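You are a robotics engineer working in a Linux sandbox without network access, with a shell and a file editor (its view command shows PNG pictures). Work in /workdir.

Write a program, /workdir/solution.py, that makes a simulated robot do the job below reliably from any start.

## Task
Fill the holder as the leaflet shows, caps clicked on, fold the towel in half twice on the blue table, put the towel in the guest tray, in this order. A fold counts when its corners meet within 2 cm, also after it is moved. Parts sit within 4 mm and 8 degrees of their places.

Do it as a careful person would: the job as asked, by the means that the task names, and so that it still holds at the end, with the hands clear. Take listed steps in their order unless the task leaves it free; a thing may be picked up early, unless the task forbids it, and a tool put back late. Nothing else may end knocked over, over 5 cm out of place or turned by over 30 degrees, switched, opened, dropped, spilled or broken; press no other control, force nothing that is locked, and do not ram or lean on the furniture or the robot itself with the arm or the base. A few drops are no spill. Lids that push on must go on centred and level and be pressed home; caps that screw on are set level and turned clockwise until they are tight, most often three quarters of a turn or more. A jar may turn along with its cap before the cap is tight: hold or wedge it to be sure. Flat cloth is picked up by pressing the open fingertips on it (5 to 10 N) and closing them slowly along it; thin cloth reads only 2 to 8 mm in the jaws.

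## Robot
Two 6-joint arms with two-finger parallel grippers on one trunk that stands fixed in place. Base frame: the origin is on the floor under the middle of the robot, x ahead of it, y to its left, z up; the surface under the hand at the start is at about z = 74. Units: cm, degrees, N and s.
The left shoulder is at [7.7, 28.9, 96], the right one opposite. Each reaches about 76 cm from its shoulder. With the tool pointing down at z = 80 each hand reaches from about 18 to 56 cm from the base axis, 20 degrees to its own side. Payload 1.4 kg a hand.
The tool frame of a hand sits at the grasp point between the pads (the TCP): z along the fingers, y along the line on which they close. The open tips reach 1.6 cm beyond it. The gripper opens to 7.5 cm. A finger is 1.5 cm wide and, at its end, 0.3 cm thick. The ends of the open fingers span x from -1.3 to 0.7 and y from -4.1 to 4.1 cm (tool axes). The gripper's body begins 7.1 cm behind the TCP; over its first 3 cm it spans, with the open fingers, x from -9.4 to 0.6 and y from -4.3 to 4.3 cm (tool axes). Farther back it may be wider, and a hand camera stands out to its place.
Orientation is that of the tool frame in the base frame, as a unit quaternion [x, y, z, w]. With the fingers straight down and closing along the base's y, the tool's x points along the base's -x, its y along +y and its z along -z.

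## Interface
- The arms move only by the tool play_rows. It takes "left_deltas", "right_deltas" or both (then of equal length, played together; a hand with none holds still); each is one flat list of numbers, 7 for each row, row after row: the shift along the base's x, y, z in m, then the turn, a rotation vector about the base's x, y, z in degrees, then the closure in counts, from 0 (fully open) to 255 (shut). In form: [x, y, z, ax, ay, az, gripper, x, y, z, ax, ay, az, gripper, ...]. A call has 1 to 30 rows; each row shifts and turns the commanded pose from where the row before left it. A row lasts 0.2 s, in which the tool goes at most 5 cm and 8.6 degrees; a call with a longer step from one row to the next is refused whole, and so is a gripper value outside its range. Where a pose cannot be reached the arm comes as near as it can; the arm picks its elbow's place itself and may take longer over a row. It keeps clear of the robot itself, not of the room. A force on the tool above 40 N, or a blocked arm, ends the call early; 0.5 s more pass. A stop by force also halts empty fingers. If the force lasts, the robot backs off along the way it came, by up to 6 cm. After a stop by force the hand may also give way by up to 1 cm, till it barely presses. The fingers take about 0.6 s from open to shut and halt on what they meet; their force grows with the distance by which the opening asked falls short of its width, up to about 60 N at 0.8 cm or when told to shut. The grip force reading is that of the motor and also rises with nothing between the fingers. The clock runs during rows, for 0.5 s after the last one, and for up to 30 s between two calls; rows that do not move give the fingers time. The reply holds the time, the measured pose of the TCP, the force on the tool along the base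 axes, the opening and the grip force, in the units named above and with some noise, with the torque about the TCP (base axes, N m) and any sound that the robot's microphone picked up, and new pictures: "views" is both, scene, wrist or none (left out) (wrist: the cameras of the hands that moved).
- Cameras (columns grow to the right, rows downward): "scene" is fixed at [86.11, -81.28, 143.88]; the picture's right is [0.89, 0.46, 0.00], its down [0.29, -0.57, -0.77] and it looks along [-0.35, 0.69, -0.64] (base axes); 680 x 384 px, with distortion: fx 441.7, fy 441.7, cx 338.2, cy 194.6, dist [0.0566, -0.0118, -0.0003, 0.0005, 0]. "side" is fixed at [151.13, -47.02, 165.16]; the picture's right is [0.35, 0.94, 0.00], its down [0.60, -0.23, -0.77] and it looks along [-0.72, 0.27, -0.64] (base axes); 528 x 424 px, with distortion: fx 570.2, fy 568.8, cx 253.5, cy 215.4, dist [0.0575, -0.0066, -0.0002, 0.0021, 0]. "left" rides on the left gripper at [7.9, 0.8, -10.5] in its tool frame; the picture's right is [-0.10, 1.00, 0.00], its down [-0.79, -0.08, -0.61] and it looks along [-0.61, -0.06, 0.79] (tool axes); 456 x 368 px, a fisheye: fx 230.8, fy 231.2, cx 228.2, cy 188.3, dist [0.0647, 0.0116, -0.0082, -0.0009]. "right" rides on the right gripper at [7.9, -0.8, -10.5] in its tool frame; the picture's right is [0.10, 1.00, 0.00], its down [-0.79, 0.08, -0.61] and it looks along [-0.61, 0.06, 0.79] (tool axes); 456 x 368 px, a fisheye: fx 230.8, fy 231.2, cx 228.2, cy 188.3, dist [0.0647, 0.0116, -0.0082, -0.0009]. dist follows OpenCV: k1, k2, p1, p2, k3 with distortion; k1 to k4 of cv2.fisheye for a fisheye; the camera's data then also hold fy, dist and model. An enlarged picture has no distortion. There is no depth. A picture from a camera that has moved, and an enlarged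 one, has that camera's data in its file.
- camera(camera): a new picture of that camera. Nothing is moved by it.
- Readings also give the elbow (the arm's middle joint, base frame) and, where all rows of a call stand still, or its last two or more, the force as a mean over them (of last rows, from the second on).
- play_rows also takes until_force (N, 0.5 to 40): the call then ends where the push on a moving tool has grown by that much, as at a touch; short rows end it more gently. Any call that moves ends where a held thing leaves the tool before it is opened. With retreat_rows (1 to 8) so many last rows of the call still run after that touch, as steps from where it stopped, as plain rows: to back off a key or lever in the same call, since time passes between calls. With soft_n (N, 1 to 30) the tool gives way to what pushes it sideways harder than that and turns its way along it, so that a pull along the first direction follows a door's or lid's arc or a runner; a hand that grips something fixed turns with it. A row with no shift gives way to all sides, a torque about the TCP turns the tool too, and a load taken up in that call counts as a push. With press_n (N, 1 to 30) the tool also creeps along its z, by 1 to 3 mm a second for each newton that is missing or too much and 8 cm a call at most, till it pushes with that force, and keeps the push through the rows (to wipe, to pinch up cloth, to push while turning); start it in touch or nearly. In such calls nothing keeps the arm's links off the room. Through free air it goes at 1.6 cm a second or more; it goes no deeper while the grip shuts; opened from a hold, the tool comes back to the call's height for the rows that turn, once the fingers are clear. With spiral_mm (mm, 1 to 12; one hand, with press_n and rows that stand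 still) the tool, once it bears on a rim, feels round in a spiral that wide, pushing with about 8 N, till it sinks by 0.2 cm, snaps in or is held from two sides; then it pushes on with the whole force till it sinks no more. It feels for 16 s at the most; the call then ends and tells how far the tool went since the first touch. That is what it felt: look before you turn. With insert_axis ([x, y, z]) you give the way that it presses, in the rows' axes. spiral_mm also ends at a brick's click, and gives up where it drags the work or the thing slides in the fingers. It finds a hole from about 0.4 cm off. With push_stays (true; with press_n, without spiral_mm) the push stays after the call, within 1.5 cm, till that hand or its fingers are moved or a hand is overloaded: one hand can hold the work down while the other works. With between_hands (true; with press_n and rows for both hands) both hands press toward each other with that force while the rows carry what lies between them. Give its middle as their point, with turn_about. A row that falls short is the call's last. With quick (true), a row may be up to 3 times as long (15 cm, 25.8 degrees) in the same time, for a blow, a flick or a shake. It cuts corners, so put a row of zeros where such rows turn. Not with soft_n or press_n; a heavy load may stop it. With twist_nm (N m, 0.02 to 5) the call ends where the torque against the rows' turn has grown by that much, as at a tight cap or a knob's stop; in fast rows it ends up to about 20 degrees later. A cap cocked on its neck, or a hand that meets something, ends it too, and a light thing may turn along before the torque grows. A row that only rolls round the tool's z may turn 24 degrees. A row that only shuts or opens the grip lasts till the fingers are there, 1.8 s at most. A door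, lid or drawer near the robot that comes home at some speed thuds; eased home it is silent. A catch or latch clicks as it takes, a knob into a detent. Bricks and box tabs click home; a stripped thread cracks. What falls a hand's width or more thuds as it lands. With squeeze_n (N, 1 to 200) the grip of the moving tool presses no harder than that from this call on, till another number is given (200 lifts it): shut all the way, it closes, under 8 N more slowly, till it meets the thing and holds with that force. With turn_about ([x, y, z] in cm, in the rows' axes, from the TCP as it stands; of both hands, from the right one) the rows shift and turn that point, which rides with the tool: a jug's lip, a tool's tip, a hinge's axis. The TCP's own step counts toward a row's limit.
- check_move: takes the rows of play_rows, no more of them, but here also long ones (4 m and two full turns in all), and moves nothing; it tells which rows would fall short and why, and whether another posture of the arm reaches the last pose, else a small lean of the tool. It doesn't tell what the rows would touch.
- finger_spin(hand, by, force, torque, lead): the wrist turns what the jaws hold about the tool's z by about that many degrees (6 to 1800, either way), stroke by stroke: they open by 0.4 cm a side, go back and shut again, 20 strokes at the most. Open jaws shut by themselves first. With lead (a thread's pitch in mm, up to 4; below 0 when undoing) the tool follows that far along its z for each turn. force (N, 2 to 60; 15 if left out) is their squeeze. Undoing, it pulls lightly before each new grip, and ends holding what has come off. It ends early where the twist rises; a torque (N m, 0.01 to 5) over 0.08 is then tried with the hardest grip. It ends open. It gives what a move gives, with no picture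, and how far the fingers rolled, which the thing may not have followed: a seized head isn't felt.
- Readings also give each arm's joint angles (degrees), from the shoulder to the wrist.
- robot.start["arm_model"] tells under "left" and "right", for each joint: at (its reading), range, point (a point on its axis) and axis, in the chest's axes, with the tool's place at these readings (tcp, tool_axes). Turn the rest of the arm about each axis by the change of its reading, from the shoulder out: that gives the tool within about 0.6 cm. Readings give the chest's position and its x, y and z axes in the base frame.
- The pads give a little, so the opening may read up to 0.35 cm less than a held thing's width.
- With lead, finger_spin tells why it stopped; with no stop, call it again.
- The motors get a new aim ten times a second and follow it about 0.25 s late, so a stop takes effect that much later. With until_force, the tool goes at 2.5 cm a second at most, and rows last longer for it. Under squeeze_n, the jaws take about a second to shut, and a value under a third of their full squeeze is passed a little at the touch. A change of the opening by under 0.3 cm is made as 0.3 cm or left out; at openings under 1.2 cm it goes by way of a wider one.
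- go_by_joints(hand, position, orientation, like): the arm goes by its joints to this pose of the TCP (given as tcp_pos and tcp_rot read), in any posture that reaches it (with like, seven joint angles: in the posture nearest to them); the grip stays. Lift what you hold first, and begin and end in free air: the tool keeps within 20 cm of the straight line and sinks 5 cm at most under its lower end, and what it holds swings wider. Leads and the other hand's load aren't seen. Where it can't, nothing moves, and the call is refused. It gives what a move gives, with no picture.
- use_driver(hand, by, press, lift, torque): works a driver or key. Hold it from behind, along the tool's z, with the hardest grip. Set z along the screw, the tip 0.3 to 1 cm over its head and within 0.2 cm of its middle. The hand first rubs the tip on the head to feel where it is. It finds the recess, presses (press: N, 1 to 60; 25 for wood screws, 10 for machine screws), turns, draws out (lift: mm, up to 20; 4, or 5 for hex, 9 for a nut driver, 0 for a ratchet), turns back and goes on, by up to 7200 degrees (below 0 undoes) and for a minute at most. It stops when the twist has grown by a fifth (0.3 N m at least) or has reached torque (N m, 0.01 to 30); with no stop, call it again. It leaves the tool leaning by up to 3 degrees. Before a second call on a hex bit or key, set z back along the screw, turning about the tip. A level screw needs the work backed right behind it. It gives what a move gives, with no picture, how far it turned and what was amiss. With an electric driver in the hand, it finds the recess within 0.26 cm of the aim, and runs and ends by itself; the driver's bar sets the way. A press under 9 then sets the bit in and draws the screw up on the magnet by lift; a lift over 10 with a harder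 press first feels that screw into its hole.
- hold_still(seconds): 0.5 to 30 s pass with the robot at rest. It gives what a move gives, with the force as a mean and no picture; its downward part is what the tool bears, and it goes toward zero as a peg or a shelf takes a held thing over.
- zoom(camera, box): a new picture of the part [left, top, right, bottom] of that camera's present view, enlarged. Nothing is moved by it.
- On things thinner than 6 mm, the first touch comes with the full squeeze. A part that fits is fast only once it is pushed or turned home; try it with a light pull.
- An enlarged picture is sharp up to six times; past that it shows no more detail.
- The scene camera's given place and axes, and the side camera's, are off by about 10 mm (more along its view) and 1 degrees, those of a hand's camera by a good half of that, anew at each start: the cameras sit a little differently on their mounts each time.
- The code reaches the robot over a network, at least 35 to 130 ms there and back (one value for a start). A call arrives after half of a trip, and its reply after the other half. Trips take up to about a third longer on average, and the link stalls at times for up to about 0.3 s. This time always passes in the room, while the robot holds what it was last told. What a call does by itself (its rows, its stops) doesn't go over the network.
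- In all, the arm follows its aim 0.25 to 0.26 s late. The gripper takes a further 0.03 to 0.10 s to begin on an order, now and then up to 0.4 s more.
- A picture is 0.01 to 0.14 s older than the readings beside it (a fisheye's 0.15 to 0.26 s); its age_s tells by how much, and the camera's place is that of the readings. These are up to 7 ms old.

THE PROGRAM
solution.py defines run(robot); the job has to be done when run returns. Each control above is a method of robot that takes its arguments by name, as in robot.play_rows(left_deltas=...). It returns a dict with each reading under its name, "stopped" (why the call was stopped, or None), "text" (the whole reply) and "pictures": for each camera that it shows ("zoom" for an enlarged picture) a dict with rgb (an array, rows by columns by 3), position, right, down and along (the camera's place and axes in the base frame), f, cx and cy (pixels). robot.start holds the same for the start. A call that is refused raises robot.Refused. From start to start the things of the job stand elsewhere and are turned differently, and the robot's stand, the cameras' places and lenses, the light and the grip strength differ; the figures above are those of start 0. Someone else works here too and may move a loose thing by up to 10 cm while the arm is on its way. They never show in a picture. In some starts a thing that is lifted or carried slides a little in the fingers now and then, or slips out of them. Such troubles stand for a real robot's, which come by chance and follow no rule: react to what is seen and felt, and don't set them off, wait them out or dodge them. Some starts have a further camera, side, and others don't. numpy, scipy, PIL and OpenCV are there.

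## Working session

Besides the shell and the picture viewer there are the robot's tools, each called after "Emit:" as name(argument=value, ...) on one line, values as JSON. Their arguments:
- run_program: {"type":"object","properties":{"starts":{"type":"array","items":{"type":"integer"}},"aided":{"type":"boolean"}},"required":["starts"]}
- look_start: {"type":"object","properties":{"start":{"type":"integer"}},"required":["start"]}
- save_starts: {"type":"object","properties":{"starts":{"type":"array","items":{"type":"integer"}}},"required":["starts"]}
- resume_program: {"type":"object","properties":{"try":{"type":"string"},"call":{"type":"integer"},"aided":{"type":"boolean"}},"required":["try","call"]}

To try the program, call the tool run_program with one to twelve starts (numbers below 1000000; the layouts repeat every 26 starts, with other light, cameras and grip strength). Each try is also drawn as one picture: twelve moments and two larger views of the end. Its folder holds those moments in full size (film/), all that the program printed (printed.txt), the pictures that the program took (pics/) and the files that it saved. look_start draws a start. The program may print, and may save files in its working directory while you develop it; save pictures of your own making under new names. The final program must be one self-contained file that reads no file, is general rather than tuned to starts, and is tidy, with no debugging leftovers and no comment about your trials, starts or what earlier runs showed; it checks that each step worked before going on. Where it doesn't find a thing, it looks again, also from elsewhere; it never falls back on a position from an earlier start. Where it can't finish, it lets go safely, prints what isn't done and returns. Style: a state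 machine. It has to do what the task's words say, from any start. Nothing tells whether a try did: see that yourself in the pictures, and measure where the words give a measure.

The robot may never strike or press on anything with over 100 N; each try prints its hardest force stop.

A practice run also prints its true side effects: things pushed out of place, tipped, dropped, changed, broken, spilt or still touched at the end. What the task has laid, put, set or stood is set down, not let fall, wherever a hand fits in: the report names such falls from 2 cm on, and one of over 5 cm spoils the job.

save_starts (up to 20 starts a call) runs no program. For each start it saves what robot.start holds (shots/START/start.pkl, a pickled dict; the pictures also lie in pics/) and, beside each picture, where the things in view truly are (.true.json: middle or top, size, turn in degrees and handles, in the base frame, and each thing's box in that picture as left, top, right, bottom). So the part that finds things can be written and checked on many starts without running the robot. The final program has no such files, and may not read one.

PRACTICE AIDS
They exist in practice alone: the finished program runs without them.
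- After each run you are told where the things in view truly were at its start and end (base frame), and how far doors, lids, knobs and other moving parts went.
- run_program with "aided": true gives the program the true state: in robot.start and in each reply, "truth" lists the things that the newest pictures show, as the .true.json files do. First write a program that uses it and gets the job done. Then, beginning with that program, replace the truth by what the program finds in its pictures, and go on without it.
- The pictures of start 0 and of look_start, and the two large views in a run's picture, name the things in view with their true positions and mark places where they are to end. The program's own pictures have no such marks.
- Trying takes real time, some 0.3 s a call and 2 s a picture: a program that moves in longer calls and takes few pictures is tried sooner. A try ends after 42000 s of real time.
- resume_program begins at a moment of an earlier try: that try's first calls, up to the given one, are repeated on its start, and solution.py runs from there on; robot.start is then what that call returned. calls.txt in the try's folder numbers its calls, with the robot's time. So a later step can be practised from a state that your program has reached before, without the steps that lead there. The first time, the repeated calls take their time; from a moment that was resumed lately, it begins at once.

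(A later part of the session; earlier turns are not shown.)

```bash
cd /workdir && cat src/j_job.py
```

```text
# ---------------------------------------------------------------------------------------------
# The state machine
# ---------------------------------------------------------------------------------------------

MOST_UNFOLDINGS = 50
MOST_TRIES = 4


class Job:
    def __init__(self, robot):
        self.link = Link(robot)
        self.scene, self.arms = unknown_scene(self.link)
        self.way = self.missing = None
        self.troubles = self.searches = self.picks = self.folds = self.refolds = self.tries = 0
        self.towel = self.tips = self.top = self.ends = self.open_side = self.laid_at = None
        self.spread_site = self.fold_site = self.lane = None
        self.unfoldings, self.let_go_at = [], []
        self.surveyed = self.shifted = False
        self.chance = np.random.default_rng(0)

    def survey(self):
        """Maps the table with all cameras and calibrates the arms on it."""
        scene, arms = self.scene, self.arms = unknown_scene(self.link)
        views = []
        for camera in self.link.fixed_cameras:
            views.append(scene.view(camera, self.link.picture(camera)))
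            scene.observe(views[-1])
        views += [arm.look() for arm in arms]
        for ahead in grid([45], [0, 25, -25], [TABLE_Z]):
            views += look_with_either(arms, ahead, 0.3) if scene.holder_mark is None else []
        if scene.holder_mark is None:
            raise Trouble('the holder is not to be seen')
        scene.find_fixtures(views)
        for arm in arms[::-1]:
            arm.other.park()
            holder = place(scene.holder)
            things = np.mean([scene.foot(thing) for thing in scene.things if thing.support > 0.45] or [holder], 0)
            targets = [things, holder] if arm.hand == 'left' else [holder, carry(scene.holder, [20, -12, 0])]
            views += filter(None, (look_at(arm, target) for target in (targets + [(things + holder) / 2]) * 2))
        scene.find_fixtures(views)
        if scene.table is None or scene.tray is None or len(scene.last_known) > 2:
            raise Trouble('the pictures give no clear map of the table')
        self.surveyed = True
        return 'choose'

    def target(self, kind):
        """Where a thing of this kind goes next, and the bottle that a cap would go on."""
        if kind != CAP:
            return self.scene.hole(kind), None
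        bottle = next(bottle for bottle in map(self.scene.seated, BOTTLES[3::-1]) if not bottle.capped)
        return self.scene.foot(bottle) + CAP_SEAT * UP, bottle

    def choose(self):
        """Bottles first, then caps; the far end of the holder before the near one."""
        scene = self.scene
        wanted = [kind for kind in BOTTLES[::-1] if not scene.seated(kind)]
        if not wanted and all(scene.seated(kind).capped for kind in BOTTLES[:4]):
            return 'inspect'
        self.missing = next((kind for kind in wanted or [CAP] if not scene.loose(kind)), None)
        if self.missing is not None:
            return 'search'
        ways = [plan_carry(self.arms, thing, *self.target(kind)) for kind in wanted or [CAP] for thing in scene.loose(kind)]
        ways = [way for way in ways if way]
        if not ways:
            raise Trouble('there is no way to grip the things that are left')
        self.way = min(ways, key=lambda way: way.cost - 6 * way.thing.kind + 5 * way.thing.failures)
        return 'pick' if self.picks < 60 else 'give_up'

    def search(self):
        self.searches += 1
        target = self.scene.place_to_search(self.missing)
        if (target is None or self.searches > 10) and self.missing == CAP and not self.shifted:
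            return 'shift_towel'
        if target is None or self.searches > 50:
            return 'give_up'
        look_with_either(self.arms, target, 0.3)
        return 'choose'

    def pick(self):
        self.picks += 1
        self.way.thing.failures += 1
        pick_up(self.way)
        return 'put'

    def put(self):
        if not self.way.final:
            set_down(self.way)
        elif self.way.thing.kind == CAP:
            press_cap(self.way, self.target(CAP)[1])
        else:
            seat_bottle(self.way)
        return 'choose'

    def recover(self):
        """After trouble: find out what the hands still hold, get clear of the work and look."""
        self.lay_towel_down()
        self.unfoldings.append('setback')
        for arm in self.arms:
            if arm.load and arm.gap < width_of(arm.load.kind) - 0.9:
                self.scene.lose(arm.load, load_foot(arm))
                arm.load = None
            if arm.load and self.way.snapped:
                self.target(CAP)[1].capped = True
                let_go(arm)
            arm.rise()
            if arm.load:
                return 'replan'
        return 'survey' if not self.surveyed else 'choose' if self.scene.sought else 'view_towel'

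    def lay_towel_down(self):
        """A towel that is left hanging might slide off the table, so one hand lays it out as after a shake."""
        holding = [arm for arm in self.arms if holds_cloth(arm)]
        hangs = self.lane is not None and any(nip_of(arm)[2] > TABLE_Z + 14 for arm in holding)
        course = plan_rescue(holding, self.lane) if hangs else None
        if course:
            course.arm.other.grip(4.2, 3)
            course.arm.other.park()
            sweep({course.arm: course.poses()})
            release([course.arm])
            self.laid_at, self.tries = self.lane.mean(0), MOST_TRIES
        elif any(map(pinching, self.arms)):
            put_down(list(filter(pinching, self.arms)))

    def replan(self):
        """The hand still holds its load: it tries once more, then sets the thing down to grip it anew."""
        way, arm = self.way, self.way.arm
        check_load(arm)
        target, bottle = self.target(arm.load.kind)
        held = {(arm, way.slant): (0, way.pick)}
        again = cheapest_carry(way.thing, held, target, grasp_options([arm], arm.load.kind, target, 1.0, [bottle]), True)
        if again is None or way.setbacks:
            again = relay([arm], way.thing, held) or relay([arm], way.thing, held, None, 90) or again
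        if again is None:
            raise Trouble(f'there is no place for the {NAMES[arm.load.kind]}')
        self.way, again.setbacks = again, way.setbacks + 1
        return 'put'

    def look_at_towel(self):
        scene = self.scene
        around = self.towel.middle if self.towel else scene.heap.mean(0) if len(scene.heap) else spot_towel(self.arms)
        around, self.laid_at = at_height(around, TABLE_Z) if self.laid_at is None else self.laid_at, None
        self.towel = survey_towel(self.arms, around, 2 ** self.folds)
        return self.towel

    def best_tips(self):
        """The towel's tips, those first that are most like corners; chance keeps a vain try from repeating."""
        return sorted(self.tips, key=lambda tip: self.chance.normal(0, 0.1) + 0.5 * self.just_held(tip)
                      - tip.likeness - norm(tip.point - self.towel.middle) / 25)

    def just_held(self, tip):
        return any(norm((tip.point - nip)[:2]) < 8 for nip in self.let_go_at)

    @property
    def stuck(self):
        """Whether the last two tries have both ended in a setback."""
        return self.unfoldings[-3:].count('setback') > 1

    def shift_towel(self):
        """A cap that is nowhere to be seen may lie under the towel."""
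        scene, towel = self.scene, self.look_at_towel()
        self.tips = towel.tips()
        lanes = carry(sites(scene, 28, 16)[0], [(8, 9, 0), (8, -9, 0)])
        lanes = lanes[np.argsort(abs(norm(lanes.mean(1) - towel.middle) - 30) + abs(scene.inset(lanes) - 19).max(1))[:3]]
        course = plan_shake(self.arms, self.best_tips(), lanes)
        if course is None:
            raise Trouble('no tip of the towel is within reach')
        shake_out(course, towel)
        self.shifted, self.laid_at = True, lanes[0].mean(0)
        scene.find_heap(self.look_at_towel().views + fixed_views(self.link, scene))
        scene.search_anew(CAP, towel.middle)
        return 'choose'

    def inspect(self):
        """Looks whether the holder is filled as it should be; from then on only the towel and the tray matter."""
        scene = self.scene
        views = [view for kind in (ORANGE, PINK) for view in look_with_either(self.arms, scene.hole(kind) + 4 * UP, 0.5)]
        for bottle in map(scene.seated, BOTTLES):
            if scene.absent(views, bottle):
                scene.lose(bottle, scene.foot(bottle))
                return 'choose'
        scene.things, scene.sought = [thing for thing in scene.things if thing.seated], ()
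        self.troubles, self.unfoldings = 0, []
        look_at_tray(self.arms)
        return 'view_towel'

    def view_towel(self):
        """Judges from the towel's outline how far the folding has got. An untidy towel is opened and folded again."""
        towel = self.look_at_towel()
        if self.scene.tray_moved(towel.views) or self.fold_site is None:
            self.spread_site, self.fold_site = spreading_site(self.arms), folding_site(self.arms)
            self.lane = shaking_lane(self.scene, *self.spread_site)
        self.tips, self.top = towel.tips(), None
        if self.folds:
            near_side, depth, length, least_depth = towel.box(self.open_side)
            self.ends = Corner.pair(near_side, length)[::self.fold_site[1]]
            in_tray = self.scene.within_tray(towel.points).min() > -2
            leeway = 1.5 + in_tray + 0.3 * self.refolds
            neat = (least_depth > SHORT / 2 - 0.8 * leeway and depth < FOLDED_DEPTH + 0.7 * in_tray + leeway
                    and self.tries < MOST_TRIES)
            if neat and self.folds == 2 and abs(length - LONG / 2 - 0.5) < leeway:
                return 'finish' if in_tray else 'stow'
            if neat and abs(length - LONG - 1) < leeway:
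                self.folds = 1
                return 'fold_across'
            self.refolds += 1
            self.top = LAYER * np.clip(round(LONG * SHORT / towel.area), 2, 4) + TRAY_FLOOR * in_tray
        self.folds = self.tries = 0
        if len(self.unfoldings) >= MOST_UNFOLDINGS:
            return 'give_up'
        return 'shake_out' if self.top else 'fold_lengthwise'

    def shake_out(self):
        """A towel that is folded, or that has stayed doubled through an earlier shake, is taken by its top layer."""
        top = self.top or 2 * LAYER * (self.unfoldings.count('shake') % 2)
        tips = self.best_tips()
        course = plan_shake(self.arms, tips, [self.lane], top) or plan_shake(self.arms, tips, halves(self.lane), top)
        if course is None and self.unfoldings[-3:] == ['setback'] * 3:
            return 'give_up'
        if course is None:
            raise Trouble('no tip of the towel is within reach')
        self.unfoldings.append('shake')
        self.let_go_at = [place(course.poses()[0])]
        shake_out(course, self.towel)
        self.laid_at, self.let_go_at = self.lane.mean(0), []
        return 'view_towel'

    def spread_out(self):
        """Lifts the towel by two tips that lie far apart; those that hung lowest the last time are the surest."""
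        site, depth = self.spread_site
        least = 0.1 if self.unfoldings[-1:] == ['shake'] else 0.65
        pairs = [pair for pair in combinations(self.tips, 2) if norm(pair[0].point - pair[1].point) > SHORT + 3
                 and self.towel.promise(*pair) > (2 if all(map(self.just_held, pair)) else least)]
        uphill = site[:3, 0] * 0.03 * (self.unfoldings[-1:] != ['shake'])
        pairs.sort(key=lambda pair: (pair[0].point + pair[1].point) @ uphill - self.towel.promise(*pair)
                   + self.chance.normal(0, 0.05))
        plans = (plan_spread(self.arms, pair, site) for pair in pairs)
        courses = next(filter(None, plans), None) if 'shake' in self.unfoldings[-5:] and not self.stuck else None
        if courses is None:
            return 'shake_out'
        self.unfoldings.append('spread')
        self.let_go_at = [place(course.poses()[0]) for course in courses]
        spread_out(courses, self.towel, site, depth)
        self.let_go_at = [nip_of(arm) for arm in self.arms]
        self.laid_at = carry(site, [depth / 2, 0, 0])
        return 'view_towel'

    def fold_lengthwise(self):
        site, flap_side = self.fold_site
        worth_trying = self.towel.area > 0.45 * LONG * SHORT and self.unfoldings[-3:] != ['fold'] * 3 and not self.stuck
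        least = 0.85 - 0.01 * len(self.unfoldings)
        plan = plan_fold(self.arms, self.towel, self.best_tips(), site, least) if worth_trying else None
        if plan is None:
            return 'spread_out'
        self.unfoldings.append('fold')
        edge = fold_lengthwise(*plan, site, flap_side, least + 0.1)
        if edge is None:
            lay_out(plan[0], *self.spread_site)
            self.let_go_at = [nip_of(arm) for arm in self.arms]
            self.laid_at = carry(self.spread_site[0], [SHORT / 2, 0, 0])
        else:
            self.folds, self.open_side, self.laid_at = 1, azimuth(edge[:3, 0]), carry(edge, [SHORT / 4, 0, 0])
        return 'view_towel'

    def fold_across(self):
        self.tries += 1
        fold_across(self.arms, *self.ends)
        self.tries = 0
        self.folds, self.laid_at = 2, carry(self.ends[1].pose, [SHORT / 4, -self.ends[1].side * LONG / 4, 0])
        return 'view_towel'

    def stow(self):
        corner = self.ends[1]
        self.tries += 1
        look_at_tray(self.arms)
        arm, stance = take_stack(self.arms, corner)
        self.open_side = lay_stack(arm, corner.side, stance)
        self.tries, self.laid_at = 0, place(self.scene.tray) + 0.8 * UP
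        return 'view_towel'

    def finish(self):
        self.withdraw()
        print('Done: the holder is filled and the folded towel lies in the tray.')

    def give_up(self):
        self.withdraw()
        for kind in BOTTLES:
            bottle = self.scene.seated(kind)
            if bottle is None:
                print(f'Not done: the {NAMES[kind]} is not in the holder.')
            if kind != PURPLE and not (bottle and bottle.capped):
                print(f'Not done: the {NAMES[kind]} has no cap on.')
        print('Not done: the towel does not lie neatly folded in the tray.')

    def withdraw(self):
        """Sets down what the hands still hold and takes them away from the work."""
        for arm in self.arms:
            try:
                if arm.load or pinching(arm):
                    put_down([arm])
                arm.park()
            except Trouble as trouble:
                print(f'The {arm.hand} arm stays where it is: {trouble}.')

    STATES = ('survey', 'choose', 'search', 'pick', 'put', 'recover', 'replan', 'shift_towel', 'inspect', 'view_towel',
              'shake_out', 'spread_out', 'fold_lengthwise', 'fold_across', 'stow', 'finish', 'give_up')

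    def work(self, state):
        """Runs the states, each of which names the next one."""
        while state in self.STATES:
            try:
                state = getattr(self, state)()
            except Trouble as trouble:
                print(f'Setback in {state}: {trouble}.')
                self.troubles += 1
                state = 'recover' if self.troubles < (10 if self.scene.sought else 25) else 'give_up'


def run(robot):
    Job(robot).work('survey')
```

```bash
cd /workdir && cat src/f_holder.py
```

```text
# ---------------------------------------------------------------------------------------------
# Looking round, and carrying bottles and caps
# ---------------------------------------------------------------------------------------------

# The fingers' slant against a thing's own axis, and their tilt in the room that the table allows.
SLANTS = (-135, -90, -46, -40, -32, -22, -12, 0, 10, 20, 30, 38, 45, 50, 52.5, 54.5, 60, 65, 90, 135)
TILT_RANGE = (-46, 65)
SWIVELS = np.arange(-105, 106, 15)
CAMERA_ON_TOOL = np.array([7.9, 0, -10.5])
FREE_SIGHT = np.array([-0.26, 0, 0.965])
CAP_SEAT = 6.2
# Where the load is first set on a rim, along and across the hand's heading: a soft wrist slides it ahead.
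STARTS = ((-0.22, 0, 0), (-0.22, 0.3, 0), (-0.22, -0.3, 0))


def in_sight(poses, target):
    """Whether the hand's camera sees the target past the robot's body."""
    return body_gap(np.linspace(place(poses @ shift(CAMERA_ON_TOOL)), target, 16, axis=-2)).min(-1) > 0.5


def viewpoints(arm, target, distances=(22, 28, 35)):
    """Free poses, with their joint angles, from which the hand's camera sees the target past the fingers."""
    swivel, tilt, roll, distance = grid([-70, -35, 0, 35, 70], [-30, -15, 0, 20, 40], [-45, 0, 45], distances).T
    poses = tool_pose(target, arm.heading_to(target) + swivel, tilt, roll)
    poses = poses @ shift(-CAMERA_ON_TOOL - np.outer(distance, FREE_SIGHT))
    angles, slack = arm.reach(poses)
    poses, angles = poses[slack > 4], angles[slack > 4]
    free = (arm.room(angles) > 1.5) & in_sight(poses, target)
    return poses[free], angles[free]


def look_at(arm, target, distances=(22, 28, 35), novelty=1.0, steep=0.0):
    """Looks at a point from a posture that is near at hand yet unlike the earlier ones."""
    poses, angles = viewpoints(arm, target, distances)
    earlier = np.array([shot[1] for shot in arm.calibration.shots[arm.hand]])
    news = norm((angles[:, None] - earlier) * (1.5, 1.5, 1.5, 1, 1, 0.6)).min(1)
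    slant = np.degrees(np.arccos(unit(place(poses @ shift(CAMERA_ON_TOOL)) - target)[:, 2]))
    for index in np.argsort(0.3 * norm(angles - arm.angles) - novelty * np.minimum(news, 70) + steep * slant)[:3]:
        try:
            arm.route(angles[index])
        except Trouble:
            continue
        arm.travel(poses[index], FULL_OPENING if arm.load is None else None)
        return arm.look()
    return None


def look_with_either(arms, target, novelty, steep=0.0):
    """A picture of a point by the hand that is better placed for it, or none."""
    for arm in sorted(arms, key=lambda arm: abs(norm(target[:2] - arm.linkage.base[:2]) - 25)):
        if len(viewpoints(arm, target)[0]) or norm(place(arm.other.pose) - target) < 35:
            arm.other.park()
            arm.rise()
            view = look_at(arm, target, (28, 34, 40) if steep else (22, 28, 35), novelty, steep)
            if view:
                return [view]
    return []


def grasp_on(kind, slant):
    """The tool's pose in a thing's axes: a bottle is held by its far end, a cap with the very tips."""
    flip = 180.0 * (abs(slant) > 90)
    slant = wrap(slant - flip)
    sine, cosine = np.sin(np.radians(slant)), np.cos(np.radians(slant))
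    if kind == CAP:
        height, back = 0.4 + 0.65 * abs(sine) + 1.6 * cosine, 0.9 * sine
    else:
        height, back = np.where(abs(slant) > 47, 4.9, 4.3), 0.55 * sine
    middle = middle_of(kind)
    return shift(middle) @ turn(1, flip) @ tool_pose(np.stack([-back, 0 * back, height], -1) - middle, 0, slant)


def stances(arm, foot, attitude, heading=None):
    """Headings and attitudes under which a thing can be gripped; a thing yet to be laid points away."""
    around = arm.heading_to(foot) + SWIVELS
    if attitude != 90:
        return grid(np.r_[around, 0, 90 * arm.linkage.side], [attitude])
    if heading is None:
        return np.r_[grid(around[abs(SWIVELS) < 80], [90]), grid(around[abs(SWIVELS) > 100], [-90])]
    return np.array([[heading, 90], [heading + 180, -90]])


def grasp_options(arms, kind, foot, margin, skip, attitude=0, heading=None):
    """For each hand and slant, the cheapest stance in which the hand can come down on a thing here."""
    options = {}
    for arm in arms:
        choices = np.array([(slant, *stance) for slant in SLANTS for stance in stances(arm, foot, attitude, heading)
                            if TILT_RANGE[0] <= wrap(slant - stance[1]) <= TILT_RANGE[1]])
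        slant, headings, attitudes = choices.T
        poses = resting(kind, foot, headings, attitudes) @ grasp_on(kind, slant)
        rise = CEILING + 1.5 - foot[2] if foot[2] < CEILING - 3 else 4.5
        angles, slack = arm.reach(raised(poses, np.linspace(0, 1, 5)[:, None] * rise))
        slack = np.minimum(slack[:3].min(0), slack.min(0) + 1.2)
        usable = np.flatnonzero(slack > 0.6)
        if not len(usable):
            continue
        opening = width_of(kind) + margin
        centres, radii = arm.balls(angles[:, usable], opening, loaded=False)
        things = np.minimum(arm.scene.gap(centres, skip), centres[..., 2] - TABLE_Z + 0.2 + 9 * (radii < 1.3)) - radii
        things = things.min((0, 2))
        body, least = (arm.body_room(angles[:, usable], opening, guard).min(0) for guard in (0.9, 0.2))
        towel = (arm.scene.heap_gap(centres[0]) - radii).min(-1)
        costs = (1.5 / np.clip(things, 0.1, 2.5) + 0.5 / np.clip(body, 0.1, 2) + 12 * np.clip(0.1 - body, 0, 1)
                 + 0.8 * np.clip(1 - towel, 0, 4)
                 + 6 / np.clip(slack[usable], 1, 12) + abs(wrap(slant - attitudes)[usable] - 5) / 25
                 + abs(wrap(headings[usable] - arm.heading_to(foot))) / 90
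                 + 6 * ~in_sight(raised(poses[usable], 2.0), foot + UP))
        for index in np.argsort(-costs):
            if things[index] > 0.3 and least[index] > 0.1:
                options[arm, slant[usable[index]]] = (costs[index], choices[usable[index], 1:])
    return options


class Carry:
    """One way to take a thing from where it rests to a target: hand, slant and both stances."""

    def __init__(self, thing, key, pick, target, put, final):
        self.thing, (self.arm, self.slant), self.target, self.final = thing, key, target, final
        self.cost, self.pick, self.put = pick[0] + put[0], pick[1], put[1]
        self.setbacks, self.snaps = 0, self.arm.link.snaps

    @property
    def snapped(self):
        return self.thing.kind == CAP and self.final and self.arm.link.snaps > self.snaps


def pick_options(arms, thing):
    scene = arms[0].scene
    return grasp_options(arms, thing.kind, scene.foot(thing), 2.4, [thing], thing.attitude, scene.heading(thing))


def cheapest_carry(thing, picks, target, puts, final=False):
    carries = [Carry(thing, key, picks[key], target, puts[key], final) for key in picks if key in puts]
    return min(carries, key=lambda way: way.cost, default=None)


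def relay(arms, thing, picks, puts=None, attitude=0):
    """A carry to a free place on the table; with `puts`, one from which another grasp reaches the goal."""
    scene = arms[0].scene
    spots = grid(np.arange(24, 66, 3), np.arange(-30, 60, 3), [TABLE_Z])
    room = np.minimum(scene.gap(spots + UP, [thing]), scene.heap_gap(spots + UP)) - 2.5 * (attitude == 90)
    free = (room > 3.5) & (scene.inset(spots) > 5)
    awkward = -2 * np.minimum(room, 7)
    for options in (picks, puts) if puts else (picks,):
        usual = [abs(norm(spots[:, :2] - arm.linkage.base[:2]) - (26 if attitude else 42 + 0.3 * slant))
                 for arm, slant in options if attitude or abs(slant) < 90]
        awkward = awkward + np.maximum(np.min(usual or [0], 0), 2 if attitude else 6)
    best, tried = None, []
    for target in spots[free][np.argsort(awkward[free])]:
        if all(norm(target - other) > 4 for other in tried):
            tried.append(target)
            there = grasp_options(arms, thing.kind, target, 2.4, [thing], attitude)
            way = cheapest_carry(thing, picks, target, there)
            onward = cheapest_carry(thing, there, None, puts) if puts else way
            if way and onward and (best is None or way.cost + onward.cost < best.cost):
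                way.cost += onward.cost
                best = way
        if len(tried) >= (8 if best else 30):
            break
    return best


def plan_carry(arms, thing, target, bottle):
    """The best next carry of a thing toward its target: straight there, or by way of the table."""
    picks, puts = pick_options(arms, thing), grasp_options(arms, thing.kind, target, 1.0, [thing, bottle])
    if not picks or not puts:
        return None
    way = cheapest_carry(thing, picks, target, puts, True)
    if way is None or way.cost > 14:
        other = relay(arms, thing, picks, puts)
        way = other if way is None or (other and other.cost < way.cost - 2) else way
    if way is None and thing.attitude:
        way = relay(arms, thing, picks) or relay(arms, thing, picks, puts, 90) or relay(arms, thing, picks, None, 90)
    return way


def pick_up(way):
    """Comes down on a thing, looking on the way, grips it and lifts it."""
    arm, thing, scene = way.arm, way.thing, way.arm.scene
    opening, planned = width_of(thing.kind) + 2.4, scene.foot(thing)
    lay, attitude = scene.heading(thing), thing.attitude
    nominal = grasp_on(thing.kind, way.slant)

    def grasp():
        turned = wrap(scene.heading(thing) - lay) * (attitude == 90)
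        moved = norm(scene.foot(thing) - planned) > 1.5 or abs(turned) > 20 or thing.attitude != attitude
        if moved or thing not in scene.things:
            raise Trouble(f'the {NAMES[thing.kind]} is not as it was seen before')
        return resting(thing.kind, scene.foot(thing), way.pick[0] + turned, way.pick[1]) @ nominal

    arm.other.park()
    views = [] if in_sight(raised(grasp(), 2.0), planned + UP) else [look_at(arm, planned, novelty=0)]
    arm.travel(arm.lifted(grasp(), opening), opening)
    views.append(arm.look())
    arm.approach(raised(grasp(), 3.5 if attitude == 90 else 2.0))
    views.append(arm.look())
    if not any(view and scene.shows(view, thing) for view in views):
        scene.lose(thing, planned)
    arm.approach(grasp(), 1.0)
    arm.look()
    if norm(arm.miss(grasp())) > 0.25:
        arm.line(grasp())
    arm.grip(0, squeeze_n=45 if thing.kind == CAP else 30)
    if abs(arm.gap - width_of(thing.kind) + 0.15) > 0.5:
        gap = arm.gap
        arm.grip(opening)
        scene.lose(thing, planned)
        raise Trouble(f'the fingers closed to {gap} cm on the {NAMES[thing.kind]}')
    error = difference(np.eye(4), inverse(arm.pose) @ grasp())
    arm.load, arm.grasp = thing, twist(error * (1, 0, 1, 0, 1, 0)) @ inverse(nominal)
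    scene.things.remove(thing)
    arm.rise()
    check_load(arm)


def check_load(arm):
    """Looks whether the held thing is still there and whether it has slid down between the fingers."""
    kind, view = arm.load.kind, arm.look()
    if arm.gap < width_of(kind) - 0.9:
        raise Trouble(f'the {NAMES[kind]} has left the fingers')
    held = arm.pose @ arm.grasp
    freedom = np.c_[[-UP, 0.02 * arm.pose[:3, 1]], np.zeros((2, 3))]
    fits = [fit_outline(view, shape_of(kind), raised(held, -slide), freedom, 0.5) for slide in (0, 0.6, 1.2)]
    pose, quality, spread = max(fits, key=lambda fit: np.linalg.eigvalsh(fit[2])[0])
    slide = held[2, 3] - pose[2, 3]
    plain_to_see = unit(view.eye - place(held))[2] < 0.9 and quality > 0.25 and np.linalg.eigvalsh(spread)[0] > 3
    if plain_to_see and 0.25 < abs(slide) < 1.5:
        arm.grasp = inverse(arm.pose) @ raised(held, -slide)


def let_go(arm, margin=1.0):
    arm.grip(width_of(arm.load.kind) + margin)
    arm.load = None


def load_foot(arm):
    return place(arm.pose @ arm.grasp)


def bring(way, target):
    """Carries the load over a target, which may change with each look. Gives the pose at an offset from it."""
    arm, planned = way.arm, target()

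    def over(offset):
        if norm(target() - planned) > 2:
            raise Trouble('the holder has been moved')
        return resting(arm.load.kind, target() + offset, *way.put) @ inverse(arm.grasp)

    arm.travel(arm.lifted(over(3.5 * UP), arm.gap))
    check_load(arm)
    return over


def set_down(way):
    arm, kind = way.arm, way.thing.kind
    over = bring(way, lambda: way.target)
    arm.approach(over(1.5 * UP))
    arm.line(over(-0.3 * UP), 0.5)
    middle = carry(arm.pose @ arm.grasp, middle_of(kind))
    thing = arm.scene.add(kind, middle, 1.3, 1.0, *way.put)
    thing.failures, thing.votes = way.thing.failures, 1
    let_go(arm, 2.4)
    arm.rise()
    arm.look()


def feel_round(way, pose_at, middle):
    """Bears lightly on the rim and feels round its middle in a growing spiral. Tells whether the load has sunk in.

    The spiral is kept centred against the slide that a soft wrist gives. A cap that sinks far off lies beside the neck.
    """
    arm, heights, ahead, slide, spiral = way.arm, [], level(way.put[0]), 0.0, [0 * UP]
    arm.line(pose_at(0 * UP), 0.4)
    for stroke in range(7):
        miss = load_foot(arm) - middle
        heights.append(miss[2])
        if way.snapped or heights[-1] < np.clip(max(heights) - 0.45, -0.65 + 0.1 * (stroke > 0), -0.38):
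            return way.snapped or arm.load.kind != CAP or norm(miss[:2]) < 0.7
        slide = np.clip(slide + 0.7 * (miss - spiral[-1]) @ ahead, -0.8, 0.8)
        turns = stroke + np.arange(1, 7) / 6
        spiral = carry(turn(2, way.put[0]), level(180 - 270 * turns) * (1, 1.5, 0) * (0.3 + 0.1 * turns[:, None]))
        if stroke < 6:
            arm.pass_by([pose_at(offset - slide * ahead) for offset in spiral])
    return False


def fit_in(way, target, depth):
    """Lowers the load into (or over) an opening of this depth. Gives the pose in which it would be home."""
    arm, over = way.arm, bring(way, target)
    for start in carry(turn(2, way.put[0]), STARTS) + depth * UP:
        arm.approach(over(start + 1.5 * UP))
        arm.look()
        arm.approach(over(start + 0.6 * UP), 0.7)
        sunk = feel_round(way, lambda offset: over(start + offset - 1.1 * UP), target() + depth * UP)
        arm.scene.renew_holder(sigma=0.15)
        if sunk:
            arm.line(over((depth - 1) * UP), 0.5)
            return over(0 * UP)
        arm.line(arm.lifted(over(start + 3 * UP), arm.gap))
        check_load(arm)
    raise Trouble(f'the {NAMES[arm.load.kind]} does not go into its place')


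def seat_bottle(way):
    arm, scene, kind = way.arm, way.arm.scene, way.thing.kind
    arm.line(raised(fit_in(way, lambda: scene.hole(kind), HOLDER_TOP - SEAT_Z), -0.1), 0.5)
    scene.add(kind, scene.hole(kind), 2.0, 0.15).seated = True
    let_go(arm)
    arm.rise()
    arm.look()


def press_cap(way, bottle):
    """Sets the cap over the neck and bears down on it, harder and harder, till it snaps."""
    arm, scene = way.arm, way.arm.scene
    fit_in(way, lambda: scene.foot(bottle) + CAP_SEAT * UP, 1.0)
    touching, foot, force = arm.read_pose, load_foot(arm), 0
    while force < 34 and not way.snapped and norm(load_foot(arm) - foot) < 0.5 + 0.065 * force:
        harder = force + (10 if force == 0 else 5)
        arm.push(touching, foot, (force, harder))
        force = harder
    if force:
        arm.push(touching, foot, (force, 0))
    scene.renew_holder()
    if not way.snapped:
        raise Trouble(f'the cap does not snap onto the {NAMES[bottle.kind]}')
    bottle.capped = True
    let_go(arm)
    arm.rise()
    arm.look()
```

```bash
cd /workdir && cat src/d_scene.py
```

```text
# ---------------------------------------------------------------------------------------------
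# The scene: what stands where
# ---------------------------------------------------------------------------------------------

HOLDER_HALF = np.array([14.3, 3.0])
HOLDER_TOP = TABLE_Z + 2.4
SEAT_Z = TABLE_Z + 0.8
HOLES = np.outer(np.arange(-2, 3) * 5.6, [1, 0, 0])
PLATE = grid([-13.8, -8.4, -2.8, 2.8, 8.4, 13.8], [-2.4, -1.2, 0, 1.2, 2.4])
HOLDER_PLAN = [((HOLES[k] + CIRCLE[::3] * 1.9)[:, :2], {**dict.fromkeys(RING_COLOURS[k], 0.05), k: 0.12})
               for k in BOTTLES]
HOLDER_PLAN += [(PLATE, {WHITE: 0.25, OTHER: 0.25, TABLE: -0.15}),
                (np.r_[grid(np.arange(-12, 13, 3), [-5.5, 5.5]), grid([-16.5, 16.5], [-2, 0, 2])],
                 {TABLE: 0.15, YELLOW: 0.1, WHITE: -0.1})]

TRAY_HALF = np.array([10.0, 13.5])
TRAY_Z = TABLE_Z + 1.6
TRAY_FLOOR = 0.5
TRAY_RIM = np.r_[grid([-1, 1], np.linspace(-0.8, 0.8, 7)), grid(np.linspace(-0.8, 0.8, 7), [-1, 1])]
TRAY_PLAN = [(np.concatenate([TRAY_RIM * (TRAY_HALF - inward) for inward in (0.2, 0.9, 2)]),
              {BROWN: 0.5, ORANGE: 0.5, TABLE: -0.5}),
             (np.concatenate([TRAY_RIM * (TRAY_HALF + outward) for outward in (0.6, 1.3, 2, 2.8)]),
              {BROWN: -0.3, ORANGE: -0.3, TABLE: 0.4, YELLOW: 0.2})]
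# The leaflet leans back from its foot, which lies along its own x.
LEAFLET_PLAN = [(grid(np.linspace(-19, 19, 14), [1, 2]), {WHITE: 0.3, OTHER: 0.2, TABLE: -0.3}),
                (grid([-19.8, 19.8], [0.6, 1.2]), {WHITE: 0.2, OTHER: 0.15, TABLE: -0.2}),
                (grid(np.linspace(-19, 19, 14), [-0.8]), {TABLE: 0.3}),
                (grid([-22.2, 22.2], [0.6, 1.2]), {TABLE: 0.2})]
# The table lies on the +y side of its near edge.
EDGE_PLAN = [(grid(np.linspace(-30, 30, 21), [0.7, 2]), {TABLE: 0.5}),
             (grid(np.linspace(-30, 30, 21), [-0.7, -2]), {TABLE: -0.5, WHITE: 0.5, OTHER: 0.5})]


def box_gap(pose, low, high, points):
    """Signed distance of points from a box given in the axes of a pose."""
    local = carry(inverse(pose), points)
    beyond = np.maximum(np.subtract(low, local), np.subtract(local, high))
    return norm(np.maximum(beyond, 0)) + np.minimum(beyond.max(-1), 0)


def post_gap(centre, radius, top, points):
    aside, above = norm(points[..., :2] - centre[:2]) - radius, points[..., 2] - top
    return np.hypot(np.maximum(aside, 0), np.maximum(above, 0)) + np.minimum(np.maximum(aside, above), 0)


def leaflet_gap(pose, points, half_width=21.0):
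    before_face = carry(inverse(pose), points) @ [0, -0.9, 0.43]
    return np.maximum(box_gap(pose, (-half_width, 0, -5), (half_width, 19.5, 26.5), points), before_face)


def body_gap(points):
    """Distance of points from the robot's beam, its mast and the feet of its arms."""
    gap = box_gap(np.eye(4), (-9, -43.3, 78), (16.3, 43.3, 86.2), points)
    for centre, radius, top in (((0, 0), 4.5, 200), ((6.5, 30), 5.4, 103), ((6.5, -30), 5.4, 103)):
        gap = np.minimum(gap, post_gap(np.array(centre), radius, top, points))
    return gap


class Thing:
    """A bottle or a cap that rests on the table or, once seated, stands in the holder."""

    def __init__(self, kind, mark, support, attitude):
        self.kind, self.mark, self.support, self.attitude = kind, mark, support, attitude
        self.seated = self.capped = False
        self.failures = self.checks = self.votes = 0

    @property
    def known(self):
        """Whether it has been seen well enough to be gripped; a fallen cap or shaker must have shown an end."""
        return self.support > 1.2 and (self.votes > 0 or self.attitude != 90 or self.kind not in (CAP, PURPLE))

    @property
    def z(self):
        return SEAT_Z if self.seated else TABLE_Z

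    @property
    def local(self):
        """Its pose in the axes of its landmark."""
        return resting(self.kind, UP * self.z, 0, self.attitude)

    @property
    def offset(self):
        """The point of its landmark by which it is followed."""
        return carry(self.local, 6.2 * UP if self.seated else middle_of(self.kind))

    @property
    def size(self):
        """Radius and height of a post that encloses it."""
        if self.attitude == 90:
            return (1.5, 2.5) if self.kind == CAP else (3.8, 3.2)
        return (1.25, 1.7) if self.kind == CAP else (1.6, 8.0 if self.capped else 7.2)

    @property
    def shape(self):
        if not self.seated:
            return shape_of(self.kind)
        body = (((1.6, 3.8),) + (SHAKER if self.kind == PURPLE else BODY)[2:], (self.kind,), 4.0)
        top = (tuple((r, z + 6.2) for r, z in LID) if self.capped else NECK, (WHITE,), -1)
        return [body] if self.kind == PURPLE else [body, top]


class Scene:
    """Keeps track of the holder, the bottles and the caps in every picture that is taken."""

    def __init__(self):
        self.calibration = Calibration()
        self.things = []
        self.holder_mark = None
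        self.holder_support = 0.0
        self.blues = {}
        self.table = self.leaflet = self.tray = None
        self.heap = np.zeros((0, 3))
        self.cells = grid(np.arange(0, 85, 2.5), np.arange(-55, 85, 2.5), [TABLE_Z])
        self.searched = np.zeros(len(self.cells), bool)
        self.sought, self.last_known = BOTTLES + (CAP,), {}

    @property
    def holder(self):
        return self.calibration.landmark(self.holder_mark)

    def hole(self, kind):
        return at_height(carry(self.holder, HOLES[kind]), SEAT_Z)

    def foot(self, thing):
        return at_height(self.calibration.values[thing.mark], thing.z)

    def heading(self, thing):
        return self.calibration.values[thing.mark][2]

    def pose(self, thing):
        return self.calibration.landmark(thing.mark, 0) @ thing.local

    def loose(self, kind):
        """The things of a kind that rest on the table and have been seen well, best first."""
        things = [thing for thing in self.things if thing.kind == kind and not thing.seated and thing.known]
        return sorted(things, key=lambda thing: -thing.support)[:4 if kind == CAP else 1]

    def seated(self, kind):
        return next((thing for thing in self.things if thing.kind == kind and thing.seated), None)

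    def add(self, kind, foot, support, sigma=30.0, heading=0.0, attitude=0):
        if attitude == -90:
            heading, attitude = heading + 180, 90
        self.things.append(Thing(kind, self.calibration.add_landmark(*foot[:2], heading, sigma, 10), support, attitude))
        return self.things[-1]

    def renew(self, thing, foot, sigma):
        thing.mark = self.calibration.add_landmark(*foot[:2], self.heading(thing), sigma, 10)

    def reverse(self, thing):
        """The thing's ends have been mistaken for each other."""
        if thing.attitude == 90:
            thing.mark = self.calibration.add_landmark(*self.foot(thing)[:2], self.heading(thing) + 180, 0.3, 8)
        else:
            thing.attitude = 180 - thing.attitude
        thing.votes = 1

    def renew_holder(self, plan=None, sigma=0.25):
        """From now on the holder, with all that is in it, may stand a little (or quite) elsewhere."""
        old = self.holder
        plan = self.calibration.values[self.holder_mark] if plan is None else plan
        self.holder_mark = self.calibration.add_landmark(*plan, sigma, 4 * sigma)
        for thing in self.things:
            if thing.seated:
                self.renew(thing, carry(self.holder @ inverse(old), self.foot(thing)), sigma)

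    def fixture_gap(self, points, hollow=False):
        """Distance from the holder, the leaflet and the tray; of a hollow tray only the rim counts."""
        if self.holder_mark is None:
            return np.full(np.shape(points)[:-1], 99.0)
        gap = box_gap(self.holder, np.r_[-HOLDER_HALF, -5], np.r_[HOLDER_HALF, 2.4], points)
        if self.tray is not None:
            tray = box_gap(self.tray, np.r_[-TRAY_HALF, -5], np.r_[TRAY_HALF, 2.8], points)
            gap = np.minimum(gap, np.hypot(tray.clip(0), self.within_tray(points).clip(0)) if hollow else tray)
        if self.leaflet is not None:
            gap = np.minimum(gap, leaflet_gap(self.leaflet, points))
        return gap

    def within_tray(self, points):
        """How far points lie in from the tray's rim."""
        return (TRAY_HALF - 0.6 - abs(carry(inverse(self.tray), points)[..., :2])).min(-1)

    def things_gap(self, points, skip=()):
        """Distance from the bottles and the caps."""
        gap = np.full(np.shape(points)[:-1], 99.0)
        for thing in self.things:
            if thing not in skip and thing.support > 0.45:
                radius, height = thing.size
                gap = np.minimum(gap, post_gap(self.foot(thing), radius, thing.z + height, points))
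        return gap

    def gap(self, points, skip=(), hollow=False, margin=0.0):
        """Distance from everything on the table but the towel; an unseen leaflet is taken to be wide and near."""
        gap = np.minimum(self.fixture_gap(points, hollow), self.things_gap(points, skip) - margin)
        if self.leaflet is None and self.holder_mark is not None:
            gap = np.minimum(gap, leaflet_gap(self.holder @ shift([0, 4, 0]), points, 36.0))
        return gap

    def heap_gap(self, points):
        """Distance of points from the crumpled towel."""
        if not len(self.heap):
            return np.full(np.shape(points)[:-1], 99.0)
        return cKDTree(self.heap).query(points, distance_upper_bound=8)[0].clip(0, 8) - 0.8

    def inset(self, points):
        """How far points lie in from the table's near edge."""
        return carry(inverse(self.table), points)[..., 1]

    def find_fixtures(self, views):
        """Finds the table's near edge, the leaflet, the tray and the crumpled towel in these pictures."""
        for view in views:
            self.calibration.aim(view)
        holder, yaw = self.holder, self.calibration.values[self.holder_mark][2]
        plan, score = match_plan(views, TABLE_Z, EDGE_PLAN, carry(holder, [0, -32, 0]), 10, yaw + np.arange(-30, 31, 1.5))
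        if score > 0.6:
            self.table = flat_pose(*plan)
        plan, score = match_plan(views, TABLE_Z, LEAFLET_PLAN, carry(holder, [0, 12, 0]), 20, yaw + np.arange(-20, 21, 2))
        if score > 0.55:
            self.leaflet = flat_pose(*plan)
        self.find_tray(views, carry(holder, [25, -10, 0]), 30)
        self.find_heap(views)

    def find_heap(self, views):
        cells = carry(self.holder, grid(np.arange(-55, 40, 1.5), np.arange(-36, 12, 1.5), np.arange(0.5, 9, 1.5)))
        labels = np.array([view.label_at(cells) for view in views])
        seen, yellow = (labels < DARK).sum(0), (labels == YELLOW).sum(0)
        self.heap = cells[(yellow >= np.maximum(2, 0.6 * seen)) & ((labels == TABLE).sum(0) <= 0.08 * seen)]

    def find_tray(self, views, around, reach):
        plan, _ = match_plan(views, TRAY_Z, TRAY_PLAN, around, reach, np.arange(-90, 90, 5), 0.8)
        plan, score = match_plan(views, TRAY_Z, TRAY_PLAN, plan, 2, plan[2] + np.arange(-5, 6), 0.3)
        if score > 0.3:
            self.tray = flat_pose(*plan)
        return score > 0.3

    def tray_moved(self, views):
        """Where bare table shows in the tray's place, the tray is looked for anew."""
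        rim = carry(self.tray, np.c_[TRAY_RIM * (TRAY_HALF - 1.8), np.full(len(TRAY_RIM), TRAY_Z - TABLE_Z)])
        moved = max(np.sum(view.label_at(rim) == TABLE) for view in views) > 3
        return moved and self.find_tray(views, place(self.tray), 14)

    def view(self, camera, picture, angles=None):
        view = View(picture, self.blues.get(camera))
        self.blues.setdefault(camera, view.blue)
        self.calibration.add_shot(camera, view, angles)
        return view

    def observe(self, view, covers=()):
        """Takes in a picture. The covers are outlines of what the hands hold."""
        sightings = [sighting for kind in self.sought for sighting in detect(view, kind, kind in self.last_known)
                     if not any(inside(hull, sighting.pixel[None], 2)[0] for hull in covers)]
        self.lock_on(view, sightings)
        seen = self.track(view, covers)
        if self.holder_mark is None or self.holder_gone(view):
            self.search_holder(view)
        for thing in seen:
            if thing.votes < 0 and not thing.seated:
                self.reverse(thing)
        self.forget_missing(view, seen)
        self.add_new(view, sightings)
        if view.camera in HANDS:
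            near = norm(self.cells - view.eye) < 42
            self.searched |= near & (view.label_at(self.cells) == TABLE) & (view.label_at(self.cells + UP) == TABLE)
        return seen

    def lose(self, thing, point):
        """A thing is no longer where it was."""
        if thing in self.things:
            self.things.remove(thing)
        self.search_anew(thing.kind, point)

    def search_anew(self, kind, point):
        self.last_known[kind] = at_height(point, TABLE_Z)
        self.searched &= norm(self.cells - self.last_known[kind]) > 22

    def place_to_search(self, kind):
        """A doubtful sighting of a missing thing, else the nearest part of the table not yet seen bare."""
        for thing in self.things:
            if thing.kind == kind and not thing.seated and not thing.known and thing.checks < 1 + 2 * thing.support:
                thing.checks += 1
                return self.foot(thing) + middle_of(kind)
        usual = carry(self.holder, [-18, -16, 0])
        cells = self.cells + UP
        free = ~self.searched & (self.inset(cells) > 1) & (self.gap(cells) > 1) & (self.heap_gap(cells) > 0.5)
        free &= (carry(inverse(self.holder), cells)[:, 1] < 25) & (body_gap(cells + 7 * UP) > -4)
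        if not free.any():
            return None
        crowd = np.array([len(near) for near in cKDTree(cells[free]).query_ball_point(cells[free], 6)])
        best = cells[free][np.argmin(norm(cells[free] - self.last_known.get(kind, usual)) - 0.5 * crowd)]
        self.searched |= norm(cells - best) < 4
        return best

    def sigma(self, view, mark, offset):
        return np.sqrt(np.trace(self.calibration.doubt(view, mark, offset)))

    def unmistakable(self, view, thing):
        """Caps are all alike: they can be told apart only where the camera's pose is well known."""
        return thing.kind != CAP or self.sigma(view, thing.mark, thing.offset) < 1.0

    def candidates(self, view, sighting):
        """The known things that a sighting could be."""
        ray, matches = view.ray(sighting.pixel), []
        for thing in self.things:
            if thing.kind == sighting.kind and thing.attitude % 180 == sighting.attitude:
                line = carry(self.pose(thing), middle_of(thing.kind)) - view.eye
                miss = line - ray * norm(line)
                doubt = self.calibration.doubt(view, thing.mark, thing.offset) + 0.3 ** 2 * np.eye(3)
                if miss @ np.linalg.solve(doubt, miss) < 14:
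                    matches.append(thing)
        return matches

    def lock_on(self, view, sightings):
        """While the camera's pose is in doubt, bottles, holder and caps settle it roughly in turn."""
        calibration, count = self.calibration, len(self.calibration.bearings)
        for kinds in (BOTTLES, (), (CAP,)):
            before = len(calibration.bearings)
            for sighting in sightings:
                matches = self.candidates(view, sighting) if sighting.kind in kinds else []
                for thing in matches if len(matches) == 1 else []:
                    if not thing.seated and self.sigma(view, thing.mark, thing.offset) > 0.25 and self.unmistakable(view, thing):
                        spread = 3 * sighting.quality * np.eye(2)
                        calibration.add_bearing(view, thing.mark, thing.offset, sighting.point(view), spread)
            if not kinds and self.holder_mark is not None:
                self.lock_on_holder(view)
            if len(calibration.bearings) > before:
                calibration.solve(4)
                calibration.aim(view)
        del calibration.bearings[count:]

    def lock_on_holder(self, view):
        sigma = self.sigma(view, self.holder_mark, UP * HOLDER_TOP)
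        if sigma > 0.25:
            x, y, yaw = self.calibration.values[self.holder_mark]
            reach, swing = min(2 + 4 * sigma, 14), min(8 + 2 * round(sigma), 18)
            plan, score = match_plan([view], HOLDER_TOP, HOLDER_PLAN, (x, y), reach, yaw + np.arange(-swing, swing + 1, 2), 0.35)
            if score > 0.55:
                for hole in HOLES[::4]:
                    self.calibration.add_bearing(view, self.holder_mark, hole + UP * HOLDER_TOP,
                                                 carry(flat_pose(*plan, HOLDER_TOP), hole), np.eye(2))

    def fit_things(self, view, covers):
        hulls = {thing: hulls_of(view, thing.shape, self.pose(thing))
                 for thing in self.things if thing.support > 1.2}
        fits = []
        for thing in self.things:
            foot = self.foot(thing)
            in_view = view.label_at(at_height(foot, thing.offset[2])) != UNSEEN and norm(foot - view.eye) > 5
            if not in_view or not self.unmistakable(view, thing):
                continue
            nearer = [hull for other in hulls if norm(self.foot(other) - view.eye) < norm(foot - view.eye)
                      for hull in hulls[other]]
            pose, quality, spread = spot(view, thing.shape, self.pose(thing), 0.6, nearer + list(covers))
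            firmness = np.linalg.eigvalsh(spread)[0]
            if firmness > 2.5 and quality > (0.3 if thing.seated else 0.36 if firmness > 5.5 else 0.6):
                thing.votes = min(thing.votes + end_vote(view, thing.kind, pose), 2)
                for along in (-2, 2) if thing.attitude == 90 else (0,):
                    offset = thing.offset + (along, 0, 0)
                    fits.append((thing, offset, carry(pose @ inverse(thing.local), offset), spread))
        if self.holder_mark is not None:
            covers = list(covers) + [hull for parts in hulls.values() for hull in parts]
            for kind in BOTTLES:
                centre = at_height(self.hole(kind), HOLDER_TOP)
                if view.scale(centre) * unit(view.eye - centre)[2] > 2.2:
                    pose, quality, spread = spot(view, [(RING, RING_COLOURS[kind], -1)], shift(centre), 0.6, covers)
                    if quality > 0.65 and np.linalg.eigvalsh(spread)[0] > 3:
                        fits.append((None, HOLES[kind] + UP * HOLDER_TOP, place(pose), spread))
        return fits

    def track(self, view, covers):
        """Fits each known outline where it is expected. What has shifted gets a new landmark."""
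        calibration, count = self.calibration, len(self.calibration.bearings)
        fits = [(thing, offset, view.project(point), spread)
                for thing, offset, point, spread in self.fit_things(view, covers)]
        for second_go in (False, True):
            del calibration.bearings[count:]
            for thing, offset, pixel, spread in fits:
                mark = thing.mark if thing else self.holder_mark
                point = view.eye + view.ray(pixel) * norm(carry(calibration.landmark(mark, 0), offset) - view.eye)
                calibration.add_bearing(view, mark, offset, point, spread)
            calibration.solve()
            calibration.aim(view)
            if second_go or not self.renew_shifted(view, fits):
                break
        seen = list(dict.fromkeys(fit[0] for fit in fits if fit[0]))
        for thing in seen:
            thing.support += 0.8
        self.holder_support += sum(fit[0] is None for fit in fits)
        return seen

    def renew_shifted(self, view, fits):
        rings_off, renewed = [], False
        for thing, offset, pixel, spread in fits:
            point = carry(self.calibration.landmark(thing.mark if thing else self.holder_mark, 0), offset)
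            off = norm(view.project(point) - pixel) > 1.5 + 0.22 * view.scale(point)
            if thing is None:
                rings_off.append(off)
            elif thing.seated and norm(self.foot(thing) - self.hole(thing.kind)) > 0.7:
                self.renew(thing, self.hole(thing.kind), 0.2)
                renewed = True
            elif off and np.linalg.eigvalsh(spread)[0] > 8:
                self.renew(thing, self.foot(thing), 0.25 if thing.seated else 1.0)
                renewed = True
        if sum(rings_off) > max(1, len(rings_off) / 2):
            self.renew_holder(sigma=1.0)
            renewed = True
        return renewed

    def share(self, view, thing, colours):
        """How much of a thing's core shows these colours."""
        core = solid(shape_of(thing.kind)[0][0]) * 0.6 + middle_of(thing.kind) * 0.4
        return np.isin(view.label_at(carry(self.pose(thing), core)), colours).mean()

    def shows(self, view, thing):
        return thing in view.seen or self.share(view, thing, shape_of(thing.kind)[0][1]) > 0.9

    def absent(self, views, bottle):
        """Whether the pictures show the place of a seated bottle's shoulder without its colour."""
        foot = self.foot(bottle)
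        labels = np.array([view.label_at(foot + 5.6 * UP + 1.3 * CIRCLE) for view in views])
        return np.sum(labels < DARK) > 30 and np.sum(labels == bottle.kind) < 3

    def forget_missing(self, view, seen):
        for thing in list(self.things):
            if thing not in seen and not thing.seated:
                bare = self.share(view, thing, TABLE) > 0.6 and self.sigma(view, thing.mark, thing.offset) < 1.0
                if bare and thing.support > 1.2:
                    self.lose(thing, self.foot(thing))
                elif bare or (thing.support < 1.2 and self.fixture_gap(self.foot(thing) + UP) < 0):
                    self.things.remove(thing)

    def add_new(self, view, sightings):
        for sighting in sightings:
            kind, point = sighting.kind, sighting.point(view)
            rivals = [thing for thing in self.things if kind in (CAP, thing.kind)
                      and (thing.support > 1.2 or thing.kind != kind or thing.attitude == sighting.attitude)]
            hulls = [hull for thing in rivals for hull in hulls_of(view, thing.shape, self.pose(thing))]
            if self.holder_mark is not None:
                corners = grid(*np.outer(HOLDER_HALF, [-1, 1]), [0, 2.4])
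                hulls.append(view.hull(carry(self.holder, corners)))
            if self.candidates(view, sighting) or any(inside(hull, sighting.pixel[None])[0] for hull in hulls):
                continue
            if self.leaflet is not None and leaflet_gap(self.leaflet, np.linspace(point, view.eye, 40)).min() < 0:
                continue
            thing = self.add(kind, point, sighting.quality, 30.0, sighting.heading, sighting.attitude)
            self.calibration.add_bearing(view, thing.mark, thing.offset, point, sighting.spread * sighting.quality)
        self.calibration.solve(1)

    def holder_gone(self, view):
        labels = view.label(view.project(carry(self.holder, np.c_[PLATE * (1, 0.6), np.full(len(PLATE), 2.4)])))
        return np.sum(labels == TABLE) > 6 and self.sigma(view, self.holder_mark, UP * HOLDER_TOP) < 0.7

    def search_holder(self, view):
        if self.holder_mark is None or self.holder_support < 4:
            plan, _ = match_plan([view], HOLDER_TOP, HOLDER_PLAN, (52, 5), 36, np.arange(-180, 180, 4), 0.5)
        else:
            x, y, yaw = self.calibration.values[self.holder_mark]
            plan, _ = match_plan([view], HOLDER_TOP, HOLDER_PLAN, (x, y), 14, yaw + np.arange(-48, 49, 4), 0.5)
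        plan, score = match_plan([view], HOLDER_TOP, HOLDER_PLAN, plan, 1.5, plan[2] + np.arange(-3, 3.5, 1), 0.2)
        if score < 0.6:
            return
        if self.holder_mark is None:
            self.holder_mark = self.calibration.add_landmark(*plan)
        else:
            self.renew_holder(plan, 1.0)
        for hole in HOLES[::4]:
            self.calibration.add_bearing(view, self.holder_mark, hole + UP * HOLDER_TOP,
                                         carry(flat_pose(*plan, HOLDER_TOP), hole), 0.5 * np.eye(2))
        self.calibration.solve()
```

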